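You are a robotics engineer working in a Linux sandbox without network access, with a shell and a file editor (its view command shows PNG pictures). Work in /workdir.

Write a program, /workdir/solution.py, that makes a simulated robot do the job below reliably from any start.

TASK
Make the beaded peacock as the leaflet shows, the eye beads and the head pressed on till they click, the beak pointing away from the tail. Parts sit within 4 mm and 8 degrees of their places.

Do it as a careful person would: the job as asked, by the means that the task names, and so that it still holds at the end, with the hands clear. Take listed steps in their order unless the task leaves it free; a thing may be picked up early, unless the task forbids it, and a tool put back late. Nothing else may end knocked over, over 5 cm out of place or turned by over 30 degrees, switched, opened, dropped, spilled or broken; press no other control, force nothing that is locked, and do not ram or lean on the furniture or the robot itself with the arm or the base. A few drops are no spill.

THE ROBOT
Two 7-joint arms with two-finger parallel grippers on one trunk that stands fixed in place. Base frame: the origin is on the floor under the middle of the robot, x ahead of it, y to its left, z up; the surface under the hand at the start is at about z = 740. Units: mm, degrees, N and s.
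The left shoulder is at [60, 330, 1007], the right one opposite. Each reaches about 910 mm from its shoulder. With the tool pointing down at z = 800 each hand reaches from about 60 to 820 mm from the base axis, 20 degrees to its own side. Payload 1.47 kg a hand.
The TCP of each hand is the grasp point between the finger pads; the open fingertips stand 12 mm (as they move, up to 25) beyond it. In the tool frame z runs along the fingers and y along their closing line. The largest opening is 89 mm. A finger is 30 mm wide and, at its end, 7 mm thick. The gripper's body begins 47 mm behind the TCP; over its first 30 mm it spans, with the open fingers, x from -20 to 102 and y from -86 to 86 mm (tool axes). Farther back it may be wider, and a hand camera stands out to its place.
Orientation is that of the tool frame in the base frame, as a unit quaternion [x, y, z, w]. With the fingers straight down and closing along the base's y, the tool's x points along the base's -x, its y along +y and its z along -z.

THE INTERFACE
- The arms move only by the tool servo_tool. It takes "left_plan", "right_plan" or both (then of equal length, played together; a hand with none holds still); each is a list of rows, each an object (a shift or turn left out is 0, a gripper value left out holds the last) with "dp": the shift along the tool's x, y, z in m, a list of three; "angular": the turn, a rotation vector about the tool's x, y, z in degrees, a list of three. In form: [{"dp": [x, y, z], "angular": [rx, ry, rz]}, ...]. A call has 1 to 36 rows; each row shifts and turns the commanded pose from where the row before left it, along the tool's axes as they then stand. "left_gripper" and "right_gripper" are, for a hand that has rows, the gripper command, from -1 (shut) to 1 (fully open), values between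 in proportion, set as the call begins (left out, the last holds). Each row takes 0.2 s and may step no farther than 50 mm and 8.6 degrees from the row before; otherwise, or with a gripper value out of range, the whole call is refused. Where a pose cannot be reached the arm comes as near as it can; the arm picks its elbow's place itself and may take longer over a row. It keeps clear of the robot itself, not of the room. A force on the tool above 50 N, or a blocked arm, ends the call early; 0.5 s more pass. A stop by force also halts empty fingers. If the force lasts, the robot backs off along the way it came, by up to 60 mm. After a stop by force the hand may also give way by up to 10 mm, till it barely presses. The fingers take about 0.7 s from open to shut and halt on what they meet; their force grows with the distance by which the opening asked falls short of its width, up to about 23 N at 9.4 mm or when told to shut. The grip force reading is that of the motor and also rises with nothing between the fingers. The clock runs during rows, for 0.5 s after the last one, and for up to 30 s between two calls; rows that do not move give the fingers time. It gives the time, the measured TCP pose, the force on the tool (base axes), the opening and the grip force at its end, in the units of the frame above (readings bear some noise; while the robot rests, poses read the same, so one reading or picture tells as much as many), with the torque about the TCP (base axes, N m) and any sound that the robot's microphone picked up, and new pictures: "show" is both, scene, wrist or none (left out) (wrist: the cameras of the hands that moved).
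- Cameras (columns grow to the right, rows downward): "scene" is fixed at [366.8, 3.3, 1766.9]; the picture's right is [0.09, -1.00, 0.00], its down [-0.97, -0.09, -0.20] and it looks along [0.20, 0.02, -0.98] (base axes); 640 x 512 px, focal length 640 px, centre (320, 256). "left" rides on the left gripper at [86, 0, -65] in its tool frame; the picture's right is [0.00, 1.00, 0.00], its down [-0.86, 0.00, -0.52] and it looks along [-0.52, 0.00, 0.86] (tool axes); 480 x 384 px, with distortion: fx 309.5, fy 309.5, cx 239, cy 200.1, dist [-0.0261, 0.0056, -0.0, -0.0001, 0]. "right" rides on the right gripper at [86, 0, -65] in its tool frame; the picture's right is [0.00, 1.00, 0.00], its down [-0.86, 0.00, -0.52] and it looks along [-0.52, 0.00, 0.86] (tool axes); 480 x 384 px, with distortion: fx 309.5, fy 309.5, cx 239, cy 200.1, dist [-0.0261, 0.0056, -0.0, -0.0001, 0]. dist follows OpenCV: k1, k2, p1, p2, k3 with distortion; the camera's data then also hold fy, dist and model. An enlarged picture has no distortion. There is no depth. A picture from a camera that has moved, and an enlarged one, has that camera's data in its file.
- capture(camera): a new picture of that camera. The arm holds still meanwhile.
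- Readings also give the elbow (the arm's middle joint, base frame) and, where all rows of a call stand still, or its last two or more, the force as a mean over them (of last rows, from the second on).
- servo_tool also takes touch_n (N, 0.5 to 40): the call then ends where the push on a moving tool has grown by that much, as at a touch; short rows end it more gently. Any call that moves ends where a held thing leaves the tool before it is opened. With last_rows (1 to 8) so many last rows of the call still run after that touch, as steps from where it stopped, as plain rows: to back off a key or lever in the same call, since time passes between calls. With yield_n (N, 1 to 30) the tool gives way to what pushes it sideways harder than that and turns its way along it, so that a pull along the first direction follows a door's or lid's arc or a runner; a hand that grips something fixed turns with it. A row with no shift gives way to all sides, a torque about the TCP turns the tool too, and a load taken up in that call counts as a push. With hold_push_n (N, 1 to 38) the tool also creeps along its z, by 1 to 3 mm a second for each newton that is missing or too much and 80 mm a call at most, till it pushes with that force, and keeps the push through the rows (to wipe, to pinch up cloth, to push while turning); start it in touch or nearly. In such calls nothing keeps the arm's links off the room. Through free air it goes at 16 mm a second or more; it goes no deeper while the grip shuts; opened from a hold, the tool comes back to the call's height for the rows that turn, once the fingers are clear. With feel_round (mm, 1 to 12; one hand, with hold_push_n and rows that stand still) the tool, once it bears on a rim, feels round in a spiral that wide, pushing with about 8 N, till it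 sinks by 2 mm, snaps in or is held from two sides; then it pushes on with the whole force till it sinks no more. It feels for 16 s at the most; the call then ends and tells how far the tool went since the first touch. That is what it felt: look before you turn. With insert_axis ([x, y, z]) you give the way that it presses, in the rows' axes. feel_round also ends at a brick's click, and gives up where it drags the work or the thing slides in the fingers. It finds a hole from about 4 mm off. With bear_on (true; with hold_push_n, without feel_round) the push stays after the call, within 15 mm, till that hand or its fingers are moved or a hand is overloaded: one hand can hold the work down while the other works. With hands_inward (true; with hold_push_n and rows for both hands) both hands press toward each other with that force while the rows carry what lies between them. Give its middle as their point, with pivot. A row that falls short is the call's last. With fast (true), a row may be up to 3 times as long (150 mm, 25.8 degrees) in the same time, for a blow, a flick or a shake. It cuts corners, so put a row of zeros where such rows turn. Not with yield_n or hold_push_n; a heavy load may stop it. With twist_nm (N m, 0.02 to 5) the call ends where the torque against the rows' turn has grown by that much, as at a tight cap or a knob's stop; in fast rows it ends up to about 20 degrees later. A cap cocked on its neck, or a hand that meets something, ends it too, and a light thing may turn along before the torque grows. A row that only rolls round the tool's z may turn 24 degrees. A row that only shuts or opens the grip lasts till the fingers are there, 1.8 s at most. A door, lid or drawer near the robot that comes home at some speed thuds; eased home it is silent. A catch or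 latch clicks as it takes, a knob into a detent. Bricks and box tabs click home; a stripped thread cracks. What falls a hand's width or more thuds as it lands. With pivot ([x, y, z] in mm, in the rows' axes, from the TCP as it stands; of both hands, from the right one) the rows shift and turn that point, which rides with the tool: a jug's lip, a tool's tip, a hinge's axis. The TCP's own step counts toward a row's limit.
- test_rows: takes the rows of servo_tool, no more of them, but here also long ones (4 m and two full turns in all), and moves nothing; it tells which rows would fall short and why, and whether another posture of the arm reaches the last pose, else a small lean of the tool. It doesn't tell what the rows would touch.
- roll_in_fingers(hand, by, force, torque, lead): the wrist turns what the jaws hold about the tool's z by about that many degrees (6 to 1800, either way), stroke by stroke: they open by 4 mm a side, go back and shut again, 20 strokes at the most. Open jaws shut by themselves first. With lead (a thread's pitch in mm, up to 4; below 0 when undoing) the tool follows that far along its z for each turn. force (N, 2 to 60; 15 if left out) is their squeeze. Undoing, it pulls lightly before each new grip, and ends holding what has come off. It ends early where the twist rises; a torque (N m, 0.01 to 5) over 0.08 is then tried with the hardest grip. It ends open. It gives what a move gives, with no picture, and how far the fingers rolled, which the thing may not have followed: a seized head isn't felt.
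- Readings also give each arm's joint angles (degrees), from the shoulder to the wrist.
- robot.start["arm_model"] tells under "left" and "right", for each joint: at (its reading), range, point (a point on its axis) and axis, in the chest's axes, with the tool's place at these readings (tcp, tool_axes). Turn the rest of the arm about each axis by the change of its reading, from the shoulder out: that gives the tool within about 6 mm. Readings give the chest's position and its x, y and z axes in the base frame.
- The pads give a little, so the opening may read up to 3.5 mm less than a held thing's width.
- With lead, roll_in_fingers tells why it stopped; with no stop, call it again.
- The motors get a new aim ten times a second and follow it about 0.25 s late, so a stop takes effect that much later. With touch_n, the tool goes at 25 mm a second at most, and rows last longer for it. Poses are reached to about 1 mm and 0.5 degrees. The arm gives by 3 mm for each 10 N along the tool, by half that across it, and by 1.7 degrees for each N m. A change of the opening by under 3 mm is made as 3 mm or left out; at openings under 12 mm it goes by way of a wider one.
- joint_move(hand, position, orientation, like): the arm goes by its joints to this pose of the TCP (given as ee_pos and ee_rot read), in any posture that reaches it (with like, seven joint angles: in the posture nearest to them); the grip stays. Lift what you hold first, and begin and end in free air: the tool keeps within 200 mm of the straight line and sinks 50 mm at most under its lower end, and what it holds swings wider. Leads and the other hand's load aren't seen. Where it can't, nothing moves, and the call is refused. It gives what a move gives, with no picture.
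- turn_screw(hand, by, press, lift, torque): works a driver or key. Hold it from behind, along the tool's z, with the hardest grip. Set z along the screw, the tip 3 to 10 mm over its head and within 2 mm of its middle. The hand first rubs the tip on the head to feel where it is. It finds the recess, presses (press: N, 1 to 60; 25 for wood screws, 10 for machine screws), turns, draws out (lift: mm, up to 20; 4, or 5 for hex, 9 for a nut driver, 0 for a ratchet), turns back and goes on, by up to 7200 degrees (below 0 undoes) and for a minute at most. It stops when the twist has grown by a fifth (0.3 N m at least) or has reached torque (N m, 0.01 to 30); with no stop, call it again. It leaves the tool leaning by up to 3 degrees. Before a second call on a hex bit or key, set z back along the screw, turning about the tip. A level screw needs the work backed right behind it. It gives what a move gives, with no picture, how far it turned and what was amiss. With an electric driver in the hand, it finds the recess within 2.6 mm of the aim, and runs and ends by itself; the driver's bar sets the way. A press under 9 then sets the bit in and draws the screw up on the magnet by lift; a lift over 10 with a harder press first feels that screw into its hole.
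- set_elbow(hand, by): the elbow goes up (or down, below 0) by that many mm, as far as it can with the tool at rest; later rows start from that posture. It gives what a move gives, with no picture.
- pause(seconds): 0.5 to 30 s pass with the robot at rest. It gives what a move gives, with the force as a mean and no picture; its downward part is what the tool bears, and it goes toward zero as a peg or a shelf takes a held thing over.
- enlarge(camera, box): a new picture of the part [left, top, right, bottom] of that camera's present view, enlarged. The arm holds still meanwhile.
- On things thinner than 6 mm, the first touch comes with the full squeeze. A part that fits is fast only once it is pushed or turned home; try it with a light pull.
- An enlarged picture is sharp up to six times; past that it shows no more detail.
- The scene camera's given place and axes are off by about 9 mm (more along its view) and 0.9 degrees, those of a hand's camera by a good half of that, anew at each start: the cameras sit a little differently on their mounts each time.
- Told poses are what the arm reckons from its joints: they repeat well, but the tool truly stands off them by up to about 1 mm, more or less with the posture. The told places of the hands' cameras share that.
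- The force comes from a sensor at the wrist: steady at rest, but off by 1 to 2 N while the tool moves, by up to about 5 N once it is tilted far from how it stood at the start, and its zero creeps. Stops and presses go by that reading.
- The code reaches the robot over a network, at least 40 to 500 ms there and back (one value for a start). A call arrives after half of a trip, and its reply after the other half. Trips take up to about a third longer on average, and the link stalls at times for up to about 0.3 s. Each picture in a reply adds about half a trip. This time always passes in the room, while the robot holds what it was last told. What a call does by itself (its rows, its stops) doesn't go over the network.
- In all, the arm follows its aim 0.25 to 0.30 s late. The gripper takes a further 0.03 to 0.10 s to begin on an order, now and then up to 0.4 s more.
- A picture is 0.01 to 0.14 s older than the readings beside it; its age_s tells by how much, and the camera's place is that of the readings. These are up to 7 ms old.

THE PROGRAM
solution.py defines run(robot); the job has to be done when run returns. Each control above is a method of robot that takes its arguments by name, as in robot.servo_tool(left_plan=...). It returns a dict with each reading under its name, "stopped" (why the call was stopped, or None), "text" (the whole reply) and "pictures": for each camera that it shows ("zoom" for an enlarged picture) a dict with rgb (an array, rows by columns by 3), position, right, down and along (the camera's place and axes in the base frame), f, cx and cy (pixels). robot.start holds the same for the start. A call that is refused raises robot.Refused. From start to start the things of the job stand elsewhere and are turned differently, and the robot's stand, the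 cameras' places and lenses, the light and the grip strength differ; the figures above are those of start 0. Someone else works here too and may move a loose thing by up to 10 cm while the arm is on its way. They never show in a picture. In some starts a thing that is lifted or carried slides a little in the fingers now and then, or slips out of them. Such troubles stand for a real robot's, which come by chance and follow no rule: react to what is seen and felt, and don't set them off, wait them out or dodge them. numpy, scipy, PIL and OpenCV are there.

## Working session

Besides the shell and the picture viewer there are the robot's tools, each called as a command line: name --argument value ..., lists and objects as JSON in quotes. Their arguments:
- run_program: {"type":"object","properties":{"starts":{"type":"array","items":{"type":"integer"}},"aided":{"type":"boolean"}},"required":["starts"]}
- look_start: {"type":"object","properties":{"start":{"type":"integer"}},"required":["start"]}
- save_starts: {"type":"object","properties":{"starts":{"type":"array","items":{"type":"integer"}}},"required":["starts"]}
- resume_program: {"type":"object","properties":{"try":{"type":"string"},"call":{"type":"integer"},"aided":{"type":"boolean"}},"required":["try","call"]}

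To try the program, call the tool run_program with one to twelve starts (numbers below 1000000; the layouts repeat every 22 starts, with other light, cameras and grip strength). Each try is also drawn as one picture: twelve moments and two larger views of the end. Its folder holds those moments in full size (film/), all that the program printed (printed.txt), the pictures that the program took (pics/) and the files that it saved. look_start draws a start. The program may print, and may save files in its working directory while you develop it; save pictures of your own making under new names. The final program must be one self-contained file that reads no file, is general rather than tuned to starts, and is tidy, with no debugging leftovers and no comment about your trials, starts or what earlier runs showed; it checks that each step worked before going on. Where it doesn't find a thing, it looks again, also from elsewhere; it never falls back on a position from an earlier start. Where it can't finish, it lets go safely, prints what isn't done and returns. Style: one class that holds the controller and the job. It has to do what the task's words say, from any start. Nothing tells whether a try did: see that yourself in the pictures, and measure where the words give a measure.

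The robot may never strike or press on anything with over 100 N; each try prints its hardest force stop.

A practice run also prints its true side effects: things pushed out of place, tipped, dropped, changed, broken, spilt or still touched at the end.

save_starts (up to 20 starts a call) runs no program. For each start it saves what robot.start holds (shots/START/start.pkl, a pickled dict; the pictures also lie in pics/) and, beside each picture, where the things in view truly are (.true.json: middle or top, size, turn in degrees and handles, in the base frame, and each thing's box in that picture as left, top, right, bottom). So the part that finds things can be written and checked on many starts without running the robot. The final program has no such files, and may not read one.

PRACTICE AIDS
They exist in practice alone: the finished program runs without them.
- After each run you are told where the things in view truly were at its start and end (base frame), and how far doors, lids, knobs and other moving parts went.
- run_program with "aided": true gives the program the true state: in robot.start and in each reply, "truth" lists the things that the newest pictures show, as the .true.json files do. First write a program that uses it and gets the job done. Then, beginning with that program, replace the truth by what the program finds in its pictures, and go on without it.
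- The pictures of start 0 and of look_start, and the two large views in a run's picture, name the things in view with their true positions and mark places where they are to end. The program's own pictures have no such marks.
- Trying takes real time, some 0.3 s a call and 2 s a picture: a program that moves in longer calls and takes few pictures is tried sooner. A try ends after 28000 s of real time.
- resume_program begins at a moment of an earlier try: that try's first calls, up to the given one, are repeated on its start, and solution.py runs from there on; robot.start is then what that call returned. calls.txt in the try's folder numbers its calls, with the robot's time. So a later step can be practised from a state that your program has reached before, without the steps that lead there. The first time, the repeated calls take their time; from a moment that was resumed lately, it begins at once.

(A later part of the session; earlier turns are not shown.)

```bash
cd /workdir; head -30 /tmp/mon.txt | tail -9; for d in runs/020_start*; do echo "## ${d##*/} refused $(grep -c REFUSED $d/log.txt) travel $(grep -c 'TRAVEL F' $d/log.txt)"; awk '/ inspect$/{print; exit} 1' $d/log.txt | grep -e SETBACK -e STOPPED -e Error -e 'no plan' -e "'rest'" -e 'HEARD [^s]' -e 'press_tip F' -e ' inspect$' | cut -c1-150 | head -24; done
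```

```text
18:00:07
Mem:            3984        1762        2068          13         383        2222
  RSS %CPU COMMAND 268432 12.9 python3.13 236240 11.0 python3.13 228700 12.1 python3.13 
18:01:07
Mem:            3984        1839        1992          13         381        2145
  RSS %CPU COMMAND 270440 12.3 python3.13 242484 10.2 python3.13 239784 12.5 python3.13 
18:02:07
Mem:            3984        1699        2135          13         379        2285
  RSS %CPU COMMAND 243744 12.2 python3.13 243584 10.5 python3.13 235772 9.8 python3.13 
## 020_start1 refused 1 travel 2
 455   829 STOPPED servo_tool stopped in row 1 (right hand): the held thing left the tool; the commanded pose is now the measured one
 468   854 SETBACK eye 4 the eye is no longer there
 586  1062 SETBACK eye 3 the eye is no longer there
 613  1114 SETBACK eye 3 the eye needs another grasp
 633  1156 SETBACK eye 3 the eye is not to be seen in the fingers
 646  1178 SETBACK eye 3 the eye is not to be seen in the fingers
 659  1199 SETBACK eye 3 the eye is not to be seen in the fingers
 689  1255 SETBACK eye 3 the eye is not to be seen in the fingers
 703  1278 SETBACK eye 3 the eye is not to be seen in the fingers
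 717  1303 SETBACK eye 3 the eye is not to be seen in the fingers
 732  1330 SETBACK eye 3 the eye needs another grasp
 735  1338 SETBACK eye 3 the eye is no longer there
 841  1509 STOPPED servo_tool stopped in row 1 (right hand): the held thing left the tool; the commanded pose is now the measured one
 917  1643 inspect
## 020_start10 refused 3 travel 8
 381   728 STOPPED servo_tool stopped in row 1 (right hand): the held thing left the tool; the commanded pose is now the measured one
 572  1054 STOPPED servo_tool stopped in row 1 (right hand): the held thing left the tool; the commanded pose is now the measured one
 573  1055 STOPPED servo_tool stopped in row 3 (right hand): the held thing left the tool; the commanded pose is now the measured one
 606  1117 == plan head None right cost 8.7 [686.9, -316.5, 750.3] up 0.01 slant 60 h 0 w 15.8 gc 0.7 ('rest', [400.0, 0.0, 770.0], 'up 1.0') cpu 12
 616  1149 SETBACK head None the head needs another grasp
 616  1149 == plan head None right cost 9.4 [686.6, -316.6, 749.6] up 0.05 slant 60 h 0 w 16.0 gc 0.7 ('rest', [400.0, 0.0, 770.0], 'up 1.0') cpu 11
 677  1275 inspect
## 020_start12 refused 0 travel 1
 227   388 == no plan navy 4
 237   420 SETBACK navy 4 the navy had to be drawn into the open
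 259   454 == plan navy 4 left cost 16.7 [681.2, 376.3, 757.3] up 1.00 slant 30 h 0 w 18.5 gc 3.0 ('rest', [440.0, 0.0, 749.2], 'up 0.0') cpu 7
 432   765 STOPPED servo_tool stopped in row 1 (right hand): the held thing left the tool; the commanded pose is now the measured one
 483   839 SETBACK eye 1 the hand did not get there
 574   975 SETBACK eye 2 the eye needs another grasp
 574   975 == plan eye 2 right cost 12.3 [815.6, -286.2, 753.4] up -0.12 slant 120 h -3 w 27.2 gc 1.3 ('rest', [440.0, 0.0, 753.6], 'up 0.0') cpu 6
 645  1093 STOPPED servo_tool stopped in row 1 (left hand): the held thing left the tool; the commanded pose is now the measured one
 680  1156 == plan head None right cost 10.2 [573.8, -227.2, 748.8] up 0.01 slant 60 h 0 w 15.0 gc 3.0 ('rest', [440.0, 0.0, 770.0], 'up 1.0') cpu 10
 685  1173 SETBACK head None the head needs another grasp
 685  1173 == plan head None right cost 10.5 [574.1, -227.0, 748.9] up 0.04 slant 60 h 0 w 15.0 gc 3.0 ('rest', [440.0, 0.0, 770.0], 'up 1.0') cpu 9
 742  1267 inspect
## 020_start13 refused 2 travel 3
 404   767 STOPPED servo_tool stopped in row 2 (left hand): the held thing left the tool; the commanded pose is now the measured one
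 575  1049 STOPPED servo_tool stopped in row 4 (right hand): the held thing left the tool; the commanded pose is now the measured one
 604  1102 == plan head None right cost 13.0 [538.7, -208.0, 758.2] up 0.01 slant 60 h -4 w 15.4 gc 3.0 ('rest', [380.0, 0.0, 770.0], 'up 1.0') cpu 10
 669  1225 inspect
## 020_start21 refused 10 travel 9
 387   642 STOPPED servo_tool stopped in row 1 (right hand): the held thing left the tool; the commanded pose is now the measured one
 484   781 SETBACK eye 3 the eye needs another grasp
 527   847 == plan eye 2 right cost 14.3 [804.6, -74.1, 753.7] up -0.11 slant 120 h -3 w 27.2 gc 3.6 ('rest', [440.0, 0.0, 753.6], 'up 0.0') cpu 5
 582   938 HEARD thud
 586   950 press_tip False opening 12.4 [-1.1 -8.8 37.2] F[-0.3 -0.0 0.4] | [-1.2 -8.9 37.4] F[-0.1 -0.2 0.5] | [-0.2 -2.7 -0.0] F[-0.1 -0.4 0.8] | [0
 587   952 SETBACK eye 2 the eye did not click
 593   963 SETBACK eye 2 the eye is no longer there
 617  1003 == no plan eye 2
 627  1034 SETBACK eye 2 the eye had to be drawn into the open
 652  1072 == no plan eye 2
 662  1100 SETBACK eye 2 the eye had to be drawn into the open
 693  1155 SETBACK eye 2 the eye needs another grasp
 730  1219 SETBACK eye 2 the eye has shifted in the fingers
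 730  1219 SETBACK eye 2 the part cannot be placed in this grip
 730  1219 SETBACK eye 2 the part cannot be placed in this grip
 789  1307 STOPPED servo_tool stopped in row 1 (right hand): the held thing left the tool; the commanded pose is now the measured one
 823  1362 == plan head None left cost 8.8 [572.0, -69.7, 750.3] up 0.01 slant 60 h 0 w 15.8 gc 0.7 ('rest', [440.0, 0.0, 770.0], 'up 1.0') cpu 11
 885  1463 inspect
## 020_start4 refused 0 travel 11
 298   550 SETBACK teal 1 the hand did not get there
 300   554 SETBACK teal 1 the hand did not get there
 411   726 STOPPED servo_tool stopped in row 1 (right hand): the held thing left the tool; the commanded pose is now the measured one
 412   728 STOPPED servo_tool stopped in row 3 (right hand): the held thing left the tool; the commanded pose is now the measured one
 444   783 SETBACK eye 4 the eye has shifted in the fingers
 484   846 SETBACK eye 1 the hand did not get there
 531   926 SETBACK eye 3 the eye is no longer there
 559   979 SETBACK eye 3 the eye is no longer there
 587  1029 SETBACK eye 3 the eye is no longer there
 615  1081 SETBACK eye 3 the eye is no longer there
 643  1134 SETBACK eye 3 the eye is no longer there
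 749  1302 STOPPED servo_tool stopped in row 1 (right hand): the held thing left the tool; the commanded pose is now the measured one
 754  1308 STOPPED servo_tool stopped in row 5 (right hand): the held thing left the tool; the commanded pose is now the measured one
 754  1308 HEARD thud
 754  1310 press_tip False opening 12.8 [0.1 -0.0 57.2] F[0.3 0.7 0.4] | [-0.1 -0.3 57.1] F[0.0 0.6 0.4] | [1.4 0.5 26.0] F[0.5 0.2 0.7] | [0.6 0.0 24
 755  1312 SETBACK eye 2 the eye did not click
 763  1328 SETBACK eye 2 the eye is no longer there
 790  1377 SETBACK eye 2 the eye is no longer there
 812  1413 == no plan eye 2
 822  1444 SETBACK eye 2 the eye had to be drawn into the open
 844  1481 == no plan eye 2
 855  1515 SETBACK eye 2 the eye had to be drawn into the open
 881  1568 SETBACK eye 2 the eye needs another grasp
 927  1644 STOPPED servo_tool stopped in row 1 (right hand): the held thing left the tool; the commanded pose is now the measured one
## 020_start5 refused 2 travel 1
  82   156 SETBACK quill 4 the quill is no longer there
 180   339 SETBACK quill 3 the quill is no longer there
 456   840 STOPPED servo_tool stopped in row 1 (right hand): the held thing left the tool; the commanded pose is now the measured one
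 470   864 SETBACK eye 4 the eye needs another grasp
 634  1114 STOPPED servo_tool stopped in row 4 (right hand): the held thing left the tool; the commanded pose is now the measured one
 665  1166 == plan head None left cost 10.7 [534.6, -168.3, 755.2] up -0.25 slant 60 h 0 w 15.0 gc 3.0 ('rest', [400.0, 0.0, 770.0], 'up 1.0') cpu 10
 723  1279 inspect
## 020_start9 refused 2 travel 1
 428   679 SETBACK eye 0 the eye is not at its place
 550   903 HEARD thud
 568   934 SETBACK eye 0 the peacock is not where it was
 604   993 SETBACK eye 0 the peacock is not where it was
 640  1055 SETBACK eye 0 the peacock is not where it was
 694  1148 SETBACK eye 0 the peacock is not where it was
 730  1206 SETBACK eye 0 the peacock is not where it was
 765  1264 SETBACK eye 0 the peacock is not where it was
 815  1352 SETBACK eye 0 the peacock is not where it was
 852  1414 SETBACK eye 0 the peacock is not where it was
 889  1480 SETBACK eye 0 the peacock is not where it was
 927  1544 SETBACK eye 0 the eye needs another grasp
 947  1576 SETBACK eye 0 the peacock is not where it was
 982  1633 SETBACK eye 0 the peacock is not where it was
1017  1694 SETBACK eye 0 the peacock is not where it was
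1066  1773 SETBACK eye 0 the peacock is not where it was
```

```bash
cd /workdir && wc -l src/*.py dev/hook.py && cat build.sh
```

```text
   267 src/a_base.py
   261 src/a_sight.py
    34 src/b_init.py
   133 src/c_arm.py
   182 src/d_plan.py
   200 src/e_move.py
   228 src/f_see.py
   536 src/g_job.py
   136 dev/hook.py
  1977 total
#!/bin/bash
# usage: build.sh [dev hook]
cd /workdir; cat src/a_base.py src/a_sight.py src/[b-z]_*.py $1 > ${OUT:-solution.py}
```

```bash
cd /workdir && cat src/g_job.py
```

```text
    # ---------------------------------------------------------------- surveying

    def overview(self, hand, target, offset):
        """A view down on a point of the table, or None if the camera cannot get there.

        The wrist stays on the hand's own side of the camera unless the wall is in its way."""
        world, right = self.surroundings(hand), X if hand == "right" else -X
        for height, sign in ((310, 1), (310, -1), (400, 1), (400, -1)):
            eye = target + offset + height * Z
            eye[1] = max(eye[1], self.corner[1] + 110)
            R = frame(target - eye, sign * right)[None] @ CAMERA_AXES.T
            p = eye - R @ CAMERA_PLACE
            q, strain = self.inverse(hand, p, R)
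            if (np.isfinite(strain[0]) and self.freedom(hand, world, q, p, R)[0] > OPEN_AIR
                    and self.travel(hand, p[0], R[0], q[0])):
                return self.look(hand)
        return None

    def sweep(self, x, lean, reach):
        """Overlapping views along a strip across the table."""
        views = []
        for hand, side in zip(HANDS, (1, -1)):
            self.clear_hands([OTHER[hand]])
            for k in range(reach - 1, -1, -1):
                target = np.array([x, 30 + side * (70 + 130 * k), TABLE])
                views.append(self.overview(hand, target, (lean * (-1) ** k - 20) * X))
        return [view for view in views if view]

    def circle(self, hands, target, ways, size):
        """Views of a target from about each of the given ways, with each of the hands."""
        views = []
        for hand in hands:
            self.clear_hands([OTHER[hand]])
            for way in ways:
                if self.bring_camera(hand, target, (270, 320), slopes=(35, 50, 65),
                                     cost_of=lambda eyes: angle(eyes - target, way) / 10 + length(eyes - target) / 200):
                    views.append(self.look(hand, target, size))
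        return views

    def calibrate(self, views):
        """Finds how the cameras sit on their mounts, from views of the plinth from all round."""
        ways = turn(Z, np.array([180.0, 60, -60])) @ turn(Y, 38.0) @ Z
        views = views + self.circle(HANDS[::-1], self.plinth.p + 30 * Z, ways, 250)
        self.expect(self.plinth, (10, 10, 0.3), (0.1, 0.1, 8))
        self.fit(views, [self.plinth], (14, 10, 6, 3, 2, 1.5, 1), calibrate=True)
        self.calibrated = self.agreement(self.plinth) > 0.6
        if not self.calibrated:
            self.mounts = {hand: (CAMERA_PLACE, CAMERA_AXES) for hand in HANDS}

    def face_peacock(self, target, size):
        """Two views of a point of the peacock, from the side of its tail that is easier to see."""
        hand = min(HANDS, key=lambda hand: length(self.arms[hand].points[0] - target))
        front = self.plinth.R[:, 1] * (1 if self.plinth.R[0, 1] < -0.6 else -1)
        return self.circle([hand], target, turn(Z, np.array([-30.0, 30])) @ front + 0.8 * Z, size)

    def follow_plinth(self, p, R):
        """Moves the parts that are set along with the plinth, which stood at (p, R)."""
        twist = self.plinth.R @ R.T
        for part in self.parts:
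            if part.state == "set":
                part.p, part.R = self.plinth.p + twist @ (part.p - p), twist @ part.R

    def place_plinth(self, views):
        """Finds the plinth where it was, or else anew; tells whether it did."""
        old = self.plinth
        for guess in ([lambda: Record(kind="plinth", p=old.p, R=old.R)] if self.calibrated else []) + [
                lambda: self.find_plinth(views)]:
            self.plinth = guess()
            if self.plinth and not self.calibrated:
                self.calibrate(views)
            if self.plinth and self.calibrated:
                self.expect(self.plinth, (5, 5, 0.3), (0.1, 0.1, 5))
                self.fit(views, [self.plinth], (8, 5, 3, 2, 1.5))
                if self.agreement(self.plinth) > 0.5:
                    if old:
                        self.follow_plinth(old.p, old.R)
                    return True
        self.plinth = old
        return False

    def search_seat(self, kind, slot):
        """Looks whether a part that is missed has slid onto its place."""
        site = self.site(kind, slot)
        views = self.face_peacock(site.p, 140)
        part = Record(kind=kind, slot=slot, p=site.p, R=site.R, views=views, rests=0)
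        if views and self.find_threaded(part, views) > 0.6:
            seated = (part.p - site.p) @ site.axis < 3.5 and kind not in CLICKING
            part.state = "set" if seated else "loose"
            self.parts.append(part)

    def survey(self):
        """Looks over the table afresh, and again from elsewhere and farther out while anything is missing."""
        views, kept = [], [part for part in self.parts if part.state != "loose"]
        for x, lean, reach in ((600, 60, 4), (610, -110, 4), (400, 50, 5), (780, -90, 5)):
            self.clear_hands()
            self.headroom = max([TALLEST] + [part.p[2] + 35 - TABLE for part in kept if part.state == "set"])
            views += self.sweep(x, lean, reach)
            if self.place_plinth(views):
                self.up_to_date, self.headroom, self.parts = True, 0, list(kept)
                self.find_furniture(views)
                self.find_parts(views)
                if self.undone() and self.undone()[0][0] in self.missing():
                    self.search_seat(*self.undone()[0])
                if not self.missing():
                    break
        if not self.up_to_date:
            raise self.Setback("the plinth is not to be seen")
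        self.headroom = 0

    # ---------------------------------------------------------------- taking and carrying

    def lose(self, part, why):
        """Forgets a part that is not where it was thought to be."""
        self.parts = [other for other in self.parts if other is not part]
        self.up_to_date = False
        raise self.Setback(why)

    def check_grip(self, hand):
        part = self.held[hand]
        if part and self.opening(hand) < 0.55 * part.width:
            self.held[hand] = None
            self.lose(part, f"the {part.kind} has left the fingers")

    def reach_for(self, hand, p, R, q, goal):
        """Travels to a pose from which the tool goes on to `goal`, a point that is shunned if this fails."""
        self.clear_hands([OTHER[hand]])
        there = self.travel(hand, p, R, q)
        self.check_grip(hand)
        if not there:
            self.bad_poses.append((hand, goal, R))
            raise self.Setback("the hand did not get there")

    def check_part(self, hand, part):
        """Makes sure from close by that a loose part is where it was, and measures it anew."""
        part.views = part.views + [self.look(hand, part.p, 120)]
        self.refine(part, part.views)
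        if part.shown[-1] > 15 and self.agreement(part, -1) < 0.4:
            self.lose(part, f"the {part.kind} is no longer there")

    def comb(self, parts):
        """Draws one of these hemmed-in parts into the open."""
        plans = [plan for plan in map(self.plan_combing, parts) if plan]
        if not plans:
            self.lose(parts[0], f"no {parts[0].kind} can be brought to its place")
        plan = min(plans, key=lambda plan: plan.cost)
        hand, part, offset = plan.hand, plan.part, plan.p - plan.part.p
        self.set_opening(hand, plan.opening)
        self.reach_for(hand, plan.p + LIFT * Z, plan.R, plan.q, plan.p)
        self.check_part(hand, part)
        self.steer(hand, part.p + offset + LIFT * Z, plan.R)
        if self.shift(hand, -LIFT * Z, step=4, touch_n=4):
            self.shift(hand, plan.draw, step=2, touch_n=8)
        self.shift(hand, LIFT * Z, step=10)
        self.lose(part, f"the {part.kind} had to be drawn into the open")

    def take(self, plan):
        """Checks from close by that the part lies as planned, grips it and lifts it."""
        hand, part, grasps, i = plan.hand, plan.part, self.grasps[plan.part.kind], plan.grasp
        opening, planned = grasps.opening[i], self.gripping_frame(part)
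        p, R = part.p + planned @ grasps.p[i], planned @ grasps.R[i]
        above = p + self.lift_of(part)
        wide = self.clearance(self.obstacles(), above[None], R[None], 55)[0] > 12
        self.glide(hand, self.aim[hand][0], opening=55 if wide else opening)
        self.reach_for(hand, above, R, plan.q, p)
        self.check_part(hand, part)
        found, way = frame(part.R[:, 2], planned[:, 0]), self.lift_of(part)
        one = Record(p=grasps.p[[i]] + 0.5 * found[2], R=grasps.R[[i]], opening=grasps.opening[[i]] - 1)
        cost = self.holding_costs(hand, self.obstacles(), one, part.p, found, way)[0]
        if length(turn_vector(part.R @ planned.T)) > 22 or not np.isfinite(cost[0]):
            raise self.Setback(f"the {part.kind} needs another grasp")
        p, R = part.p + found @ grasps.p[i], found @ grasps.R[i]
        self.glide(hand, p + 0.9 * way, R, opening=opening)
        if abs(self.opening(hand) - opening) > 4:
            self.set_opening(hand, opening)
        self.steer(hand, p, R, step=5, touch_n=5)
        if length(self.pose(hand)[0] - p) < 3:
            self.set_opening(hand, 0)
        at, axes = self.pose(hand)
        if not -4 < self.opening(hand) - grasps.width[i] < 2.5 or self.opening(hand) < 2:
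            self.set_opening(hand, opening)
            self.shift(hand, way, step=15)
            self.bad_poses.append((hand, p, R))
            self.lose(part, f"the fingers did not close on the {part.kind}")
        part.grip = (part.p - at) @ axes * [1, 0, 1], R.T @ part.R
        part.state, part.width, part.opening, self.held[hand] = "held", grasps.width[i], opening, part
        part.pinch = part.grip[0] + part.grip[1][:, 2] * grasps.height[i]
        self.shift(hand, way, step=12)
        self.check_grip(hand)

    def placings(self, hand, site):
        """The tool's poses that put the held part at a site, as it is turned about its axis: (costs, p, R, q)."""
        part = self.held[hand]
        R = turn(Z, np.arange(0, 1 if part.kind == "head" else 360, 7.5)) @ part.grip[1].T
        ways = Record(p=-R @ part.grip[0], R=R, opening=np.full(len(R), part.opening))
        cost, q = self.holding_costs(hand, self.obstacles(), ways, site.p, site.R, site.way)
        return cost, site.p + ways.p @ site.R.T, site.R @ R, q

    def carry(self, hand, site):
        """Brings the held part to the start of its way into a site."""
        cost, p, R, q = self.placings(hand, site)
        best = np.argmin(cost)
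        if not np.isfinite(cost[best]):
            raise self.Setback("the part cannot be placed in this grip")
        self.reach_for(hand, p[best] + site.way, R[best], q[best], p[best])

    def release(self, hand, state):
        """Opens the fingers and gives the part that they held."""
        part = self.held[hand]
        part.p, part.R = self.carried(hand)
        self.set_opening(hand, part.opening)
        part.state, part.views, part.rests, self.held[hand] = state, [], part.rests + 1, None
        return part

    def draw_back(self, hand):
        self.shift(hand, -40 * self.pose(hand)[1][:, 2], step=12)

    def put_down(self, hand, rest):
        """Sets the held part on the table, for a new grip."""
        self.carry(hand, rest)
        self.shift(hand, -rest.way + 8 * Z, step=10)
        self.shift(hand, -17 * Z, step=2, touch_n=3)
        self.check_grip(hand)
        part = self.release(hand, "loose")
        self.draw_back(hand)
        part.p[2] = resting_height(part.kind, part.R)
        self.check_part(hand, part)

    def free_hand(self, hand):
        """Sets down whatever the hand holds, in any way that it can."""
        for rest in self.rest_sites(self.held[hand]):
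            if np.isfinite(self.placings(hand, rest)[0].min()):
                return self.put_down(hand, rest)
        p, R = self.pose(hand)
        self.clear_hands([OTHER[hand]])
        self.travel(hand, rest.p + 80 * Z, R, self.inverse(hand, rest.p[None] + 80 * Z, R[None])[0][0])
        self.shift(hand, (TABLE - self.pose(hand)[0][2]) * Z, step=5, touch_n=3)
        self.shift(hand, 2 * Z)
        part = self.release(hand, "loose")
        self.draw_back(hand)
        self.lose(part, f"the {part.kind} was set down as it came")

    # ---------------------------------------------------------------- fitting the parts

    def feather(self, slot):
        """A quill with its beads as one thing, expected upright in its hole."""
        riders, seat = [part for part in self.parts if part.state == "set" and part.slot == slot], self.site("quill", slot)
        riders.sort(key=lambda part: ALONG[part.kind])
        feather = Record(kind=" ".join(part.kind for part in riders), p=seat.p, R=seat.R, riders=riders)
        self.expect(feather, (0.7, 0.7, 0.5), (1.5, 1.5, 0.1), seat.p - 40 * seat.R[:, 2], seat.R)
        return feather

    @staticmethod
    def lean_with(feather):
        """Moves a feather's parts to where it is."""
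        for part in feather.riders:
            part.p, part.R = feather.p + ALONG[part.kind] * feather.R[:, 2], feather.R

    def watch(self, hand, site, host, views):
        """Brings the other hand's camera to where it tells the most about how the held part stands to its site."""
        p, R = self.pose(hand)
        tools, turns = np.array([p, p - site.way, p - site.way - 40 * R[:, 2]]), np.tile(R, (3, 1, 1))
        arm = self.arm_balls(hand, self.inverse(hand, tools, turns, self.joints(hand))[0])
        part, world = self.held[hand], self.obstacles()
        balls = [world.balls[world.balls[:, 3] > 1], arm[0] - [0, 0, 0, 10], placed(FILLING[part.kind], part.p, part.R)]
        world = Record(balls=np.vstack(balls), boxes=world.boxes + hand_blocks(p, R, self.opening(hand)))

        def knowledge(eye):
            view, doubt = Record(eye=eye, axes=frame(site.mouth - eye), f=700.0, centre=np.zeros(2)), 0.04 * np.eye(3)
            for thing, known in ((part, 0.6), (host, 0.1)):
                points, normals, _ = outline(view, thing)
                ways = normals[(length(points - site.mouth) < 55) & ~hidden(eye, points, world)] @ view.axes[:, :2].T
                doubt = doubt + np.linalg.inv(0.5 * ways.T @ ways + known * np.eye(3))
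            return site.R.T @ np.linalg.inv(doubt) @ site.R

        def cost_of(eyes):
            known = np.diag([0.1, 0.1, 1]) + sum(knowledge(view.eye) for view in views)
            doubt = np.linalg.inv([known + knowledge(eye) for eye in eyes[:len(eyes) // 3]] * 3)
            apart = np.min([angle(eyes - site.mouth, view.eye - site.mouth) for view in views], 0)
            return (5 * np.sqrt(doubt[:, 0, 0] + doubt[:, 1, 1]) + length(eyes - site.mouth) / 200
                    + np.where(apart < 18, np.inf, 0))

        return self.bring_camera(OTHER[hand], site.mouth + 5 * site.axis, (250, 320, 400), cost_of,
                                 keep_clear=[*arm, *placed(HAND_BALLS, tools, turns)])

    def sight_in(self, hand, slot):
        """Measures the held part and the thing that takes it in the same pictures, from several sides."""
        part, (p, R) = self.held[hand], self.pose(hand)
        site, body = self.site(part.kind, slot), self.part_at("body", None)
        target = site.mouth + 5 * site.axis
        views, (part.p, part.R) = [self.look(hand, target, 130)], self.carried(hand)
        self.plinth.kind = "plinth body" if body else "plinth"
        for attempt in range(3):
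            things = [part] + ([] if slot is None or part.kind == "quill" else [self.feather(slot)]) + [self.plinth]
            host, stand = things[1], (self.plinth.p, self.plinth.R)
            if self.watch(hand, site, host, views):
                views.append(self.look(OTHER[hand], target, 140))
            elif attempt:
                break
            part.p, part.R = self.carried(hand)
            self.expect(part, (4, 0.8, 4), 6 if part.kind == "head" else (2.5, 7, 2.5), p + R @ part.pinch, R)
            self.expect(self.plinth, (1, 1, 0.2), (0.05, 0.05, 0.7))
            self.fit(views, things, (9, 6, 4, 2.5, 1.5, 1), without=[body, *getattr(host, "riders", ())])
            self.follow_plinth(*stand)
            fitted = host
            if min(self.agreement(part), self.agreement(host)) > 0.55 and self.doubt(part, host, site) < 0.5:
                break
        self.check_grip(hand)
        if self.agreement(fitted) < 0.35:
            self.lose(None, "the peacock is not where it was")
        if self.agreement(part) < 0.35:
            raise self.Setback(f"the {part.kind} is not to be seen in the fingers")
        if fitted is not self.plinth:
            self.lean_with(fitted)
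        part.grip = (part.p - p) @ R, R.T @ part.R

    @staticmethod
    def doubt(part, host, site):
        """By how much two things that were fitted together may stand off each other, across the mouth of a site."""
        spread = 0
        for thing, sign in ((part, 1), (host, -1)):
            lever = site.mouth - thing.prior.pivot
            spread += sign * np.c_[site.R[:, :2].T @ thing.prior.axes,
                                   np.cross(lever, site.R[:, :2].T) @ thing.prior.axes] @ thing.spread
        return np.linalg.norm(spread)

    def seated_tool(self, hand, site):
        """The tool's pose that seats the held part with the least turn."""
        part, (_, axes) = self.held[hand], self.carried(hand)
        goal = site.R if part.kind == "head" else site.R @ turn(Z, angle_about(site.R[:, 2], site.R[:, 0], axes[:, 0]))
        R = goal @ part.grip[1].T
        return site.p - R @ part.grip[0], R

    def push_on(self, hand, course):
        """How hard the tool pushes along a course."""
        return (self.force(hand) - course.zero) @ course.axis

    def short_of(self, hand, course):
        """How far the tool still is from the end of a course."""
        return (self.pose(hand)[0] - course.end) @ course.axis

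    def creep(self, hand, course, by, **options):
        """Moves the tool up a course. Sideways it gives way to forces, and makes up for the arm's sag
        once the course has a track to keep."""
        aside = 0.1 * (self.force(hand) - course.zero)
        if course.track is not None:
            aside += 0.7 * (course.track - self.pose(hand)[0])
        self.shift(hand, aside + (by - aside @ course.axis) * course.axis, **options)

    def press(self, hand, course, limit, past=0):
        """Moves the tool down a course till it is `past` its end, pushes with `limit`, or something clicks."""
        for _ in range(36):
            short, push = self.short_of(hand, course), self.push_on(hand, course)
            if "snap" in self.heard or push > limit or short < 0.8 - past:
                break
            self.check_grip(hand)
            if push < 2 and short > 6:
                self.creep(hand, course, -short, step=4, touch_n=4)
            if self.short_of(hand, course) > short - 1:
                self.creep(hand, course, -2.2 if push > 6 else -1.6)

    def ease(self, hand, course):
        """Takes the push off."""
        for _ in range(6):
            if self.push_on(hand, course) > 2:
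                self.creep(hand, course, min(0.55 * self.push_on(hand, course), 6))

    def thread(self, hand, site):
        """Slides the held part on till it bears. Where it meets a rim, it is lifted and tried a little to the
        side. Gives the tool's course toward the seat, or None if the part does not enter."""
        p, R = self.seated_tool(hand, site)
        self.steer(hand, p + (site.slide + 8) * site.axis, R, step=10)
        course, self.heard = Record(end=p, axis=site.axis, zero=self.force(hand), track=None), ""
        for aside in [np.zeros(3), *ring(np.zeros(3), site.axis, 2.4, 6)]:
            self.steer(hand, p + aside + (site.slide + 4) * site.axis, R, step=3)
            self.press(hand, course, 4)
            if self.short_of(hand, course) < site.slide - 3.5:
                course.track = self.pose(hand)[0]
                return course
            self.ease(hand, course)
            self.shift(hand, 4 * site.axis)
        return None

    def push_home(self, hand, site, course):
        """Pushes the held part, which is threaded on, onto its seat. Tells whether it clicked or, if it is
        of a kind that does not, whether it is so far on that it can be let go."""
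        clicks = self.held[hand].kind in CLICKING
        if clicks or self.short_of(hand, course) > 2.5:
            self.press(hand, course, site.limit, 6 * clicks)
        short = self.short_of(hand, course)
        self.ease(hand, course)
        return "snap" in self.heard if clicks else short < max(site.slide - 12, 2.5)

    def press_tip(self, hand, site, course):
        """Presses on the tip of a released eye bead with the fingers nearly shut; tells whether it clicked."""
        R, opening = self.pose(hand)[1], 13
        pads = course.end + corners(*hand_boxes(opening)[0]) @ R.T
        above = course.end + (26 - ((pads - site.p) @ site.axis).min()) * site.axis
        self.steer(hand, above, R, step=5, touch_n=6)
        self.set_opening(hand, opening)
        course.track, course.zero = above, self.force(hand)
        self.press(hand, course, site.limit)
        self.ease(hand, course)
        self.steer(hand, above, R, step=5)
        return "snap" in self.heard

    def straighten(self, hand, slot):
        """Moves a held eye bead so that its quill stands in the middle of its play."""
        self.lean_with(self.feather(slot))
        site = self.site("eye", slot)
        p, R = self.seated_tool(hand, site)
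        self.steer(hand, p + (self.pose(hand)[0] - p) @ site.axis * site.axis, R, step=2)

    def find_threaded(self, part, views):
        """Fits a part at its site, seated or hanging above; gives the share of its outline that is confirmed."""
        site, trials = self.site(part.kind, part.slot), []
        pivot = self.plinth.p + self.plinth.R @ (POST if part.slot is None else HUB) + 28 * site.axis
        for above in np.arange(0, site.slide, 8):
            trial = Record(kind=part.kind, p=site.p + above * site.axis, R=frame(site.axis, part.R[:, 0]))
            self.expect(trial, (0.7, 0.7, 3), (1.5, 1.5, 10), pivot, trial.R)
            self.fit(views, [trial], (5, 3, 1.5, 1), without=[part])
            trials.append(trial)
            if not above and (trial.shown.sum() < 25 or self.agreement(trial) > 0.6):
                break
        vars(part).update(vars(max(trials, key=self.agreement)))
        return self.agreement(part)

    def confirm(self, part, views):
        """Checks that a part sits on its seat, the head with its beak away from the tail. One that is on but
        does not sit so counts as loose again."""
        site = self.site(part.kind, part.slot)
        if self.find_threaded(part, views) < 0.3 and part.shown.sum() >= 25:
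            self.lose(part, f"the {part.kind} is not at its place")
        if (part.p - site.p) @ site.axis > 3.5 or (part.kind == "head" and angle(part.R[:, 0], site.R[:, 0]) > 7):
            part.state, part.views = "loose", views
            raise self.Setback(f"the {part.kind} does not sit right")

    def insert(self, hand, slot):
        """Puts the held part in its place; it stays in the hand if it does not go on."""
        part = self.held[hand]
        self.carry(hand, self.site(part.kind, slot))
        self.sight_in(hand, slot)
        site = self.site(part.kind, slot)
        cost, _, turns, _ = self.placings(hand, site)
        if not np.isfinite(cost[length(turn_vector(turns @ self.pose(hand)[1].T)) < 25]).any():
            raise self.Setback(f"the {part.kind} has shifted in the fingers")
        course = self.thread(hand, site)
        home = course and self.push_home(hand, site, course)
        self.check_grip(hand)
        if not home and not (course and part.kind == "eye"):
            self.shift(hand, site.way - (self.carried(hand)[0] - site.p) @ site.axis * site.axis, step=8)
            raise self.Setback(f"the {part.kind} did not go on")
        if part.kind == "eye":
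            self.straighten(hand, slot)
        self.release(hand, "set").slot = slot
        if not home:
            home, part.p = self.press_tip(hand, site, course), site.p
        self.draw_back(hand)
        if not home:
            part.state = "loose"
            raise self.Setback("the eye did not click")
        views = [self.look(side, site.p, 140) for side in HANDS if self.faces(side, site.p)]
        if views:
            self.confirm(part, views)

    def faces(self, hand, point):
        eye, axes = self.camera(hand, *self.pose(hand))
        return angle(axes[:, 2], point - eye) < 30 and length(point - eye) < 480

    # ---------------------------------------------------------------- the job

    def advance(self, kind, slot):
        """Takes the next move toward one step of the leaflet."""
        hand = next((hand for hand in HANDS if self.held[hand]), None)
        if hand:
            self.held[hand].tries += 1
            if self.held[hand].tries > 3 or self.held[hand].kind != kind:
                return self.free_hand(hand)
            return self.insert(hand, slot)
        loose = [part for part in self.parts if (part.kind, part.state) == (kind, "loose")]
        if not loose:
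            self.lose(None, f"no {kind} is to be seen")
        plan = self.plan(kind, slot)
        if not plan:
            return self.comb(loose)
        self.take(plan)
        plan.part.tries = 0
        if plan.rest:
            self.put_down(plan.hand, plan.rest)

    def undone(self):
        return [step for step in STEPS if not self.part_at(*step)]

    def inspect(self):
        """Looks the finished peacock over."""
        views = self.face_peacock(self.plinth.p + 100 * Z, 240)
        for step in STEPS if views else ():
            self.confirm(self.part_at(*step), views)

    def build(self):
        """Works through the leaflet's steps in their order, and gives up on one that fails again and again."""
        setbacks = Counter()
        while max(setbacks.values(), default=0) < PATIENCE:
            steps = self.undone()
            try:
                if not self.up_to_date:
                    self.survey()
                elif steps:
                    self.advance(*steps[0])
                else:
                    return self.inspect()
            except self.Setback as setback:
                print("Trying again:", setback)
                setbacks[len(steps)] += 1

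    def finish(self):
        """Leaves both hands empty and clear, and tells what is not done."""
        for hand in HANDS:
            try:
                if self.held[hand]:
                    self.free_hand(hand)
            except self.Setback:
                pass
        self.clear_hands()
        if self.undone():
            print("Not done:", ", ".join(kind if slot is None else f"{kind} {slot + 1}" for kind, slot in self.undone()))
        else:
            print("The peacock is complete.")


def run(robot):
    peacock = Peacock(robot)
    try:
        peacock.build()
    finally:
        peacock.finish()
```

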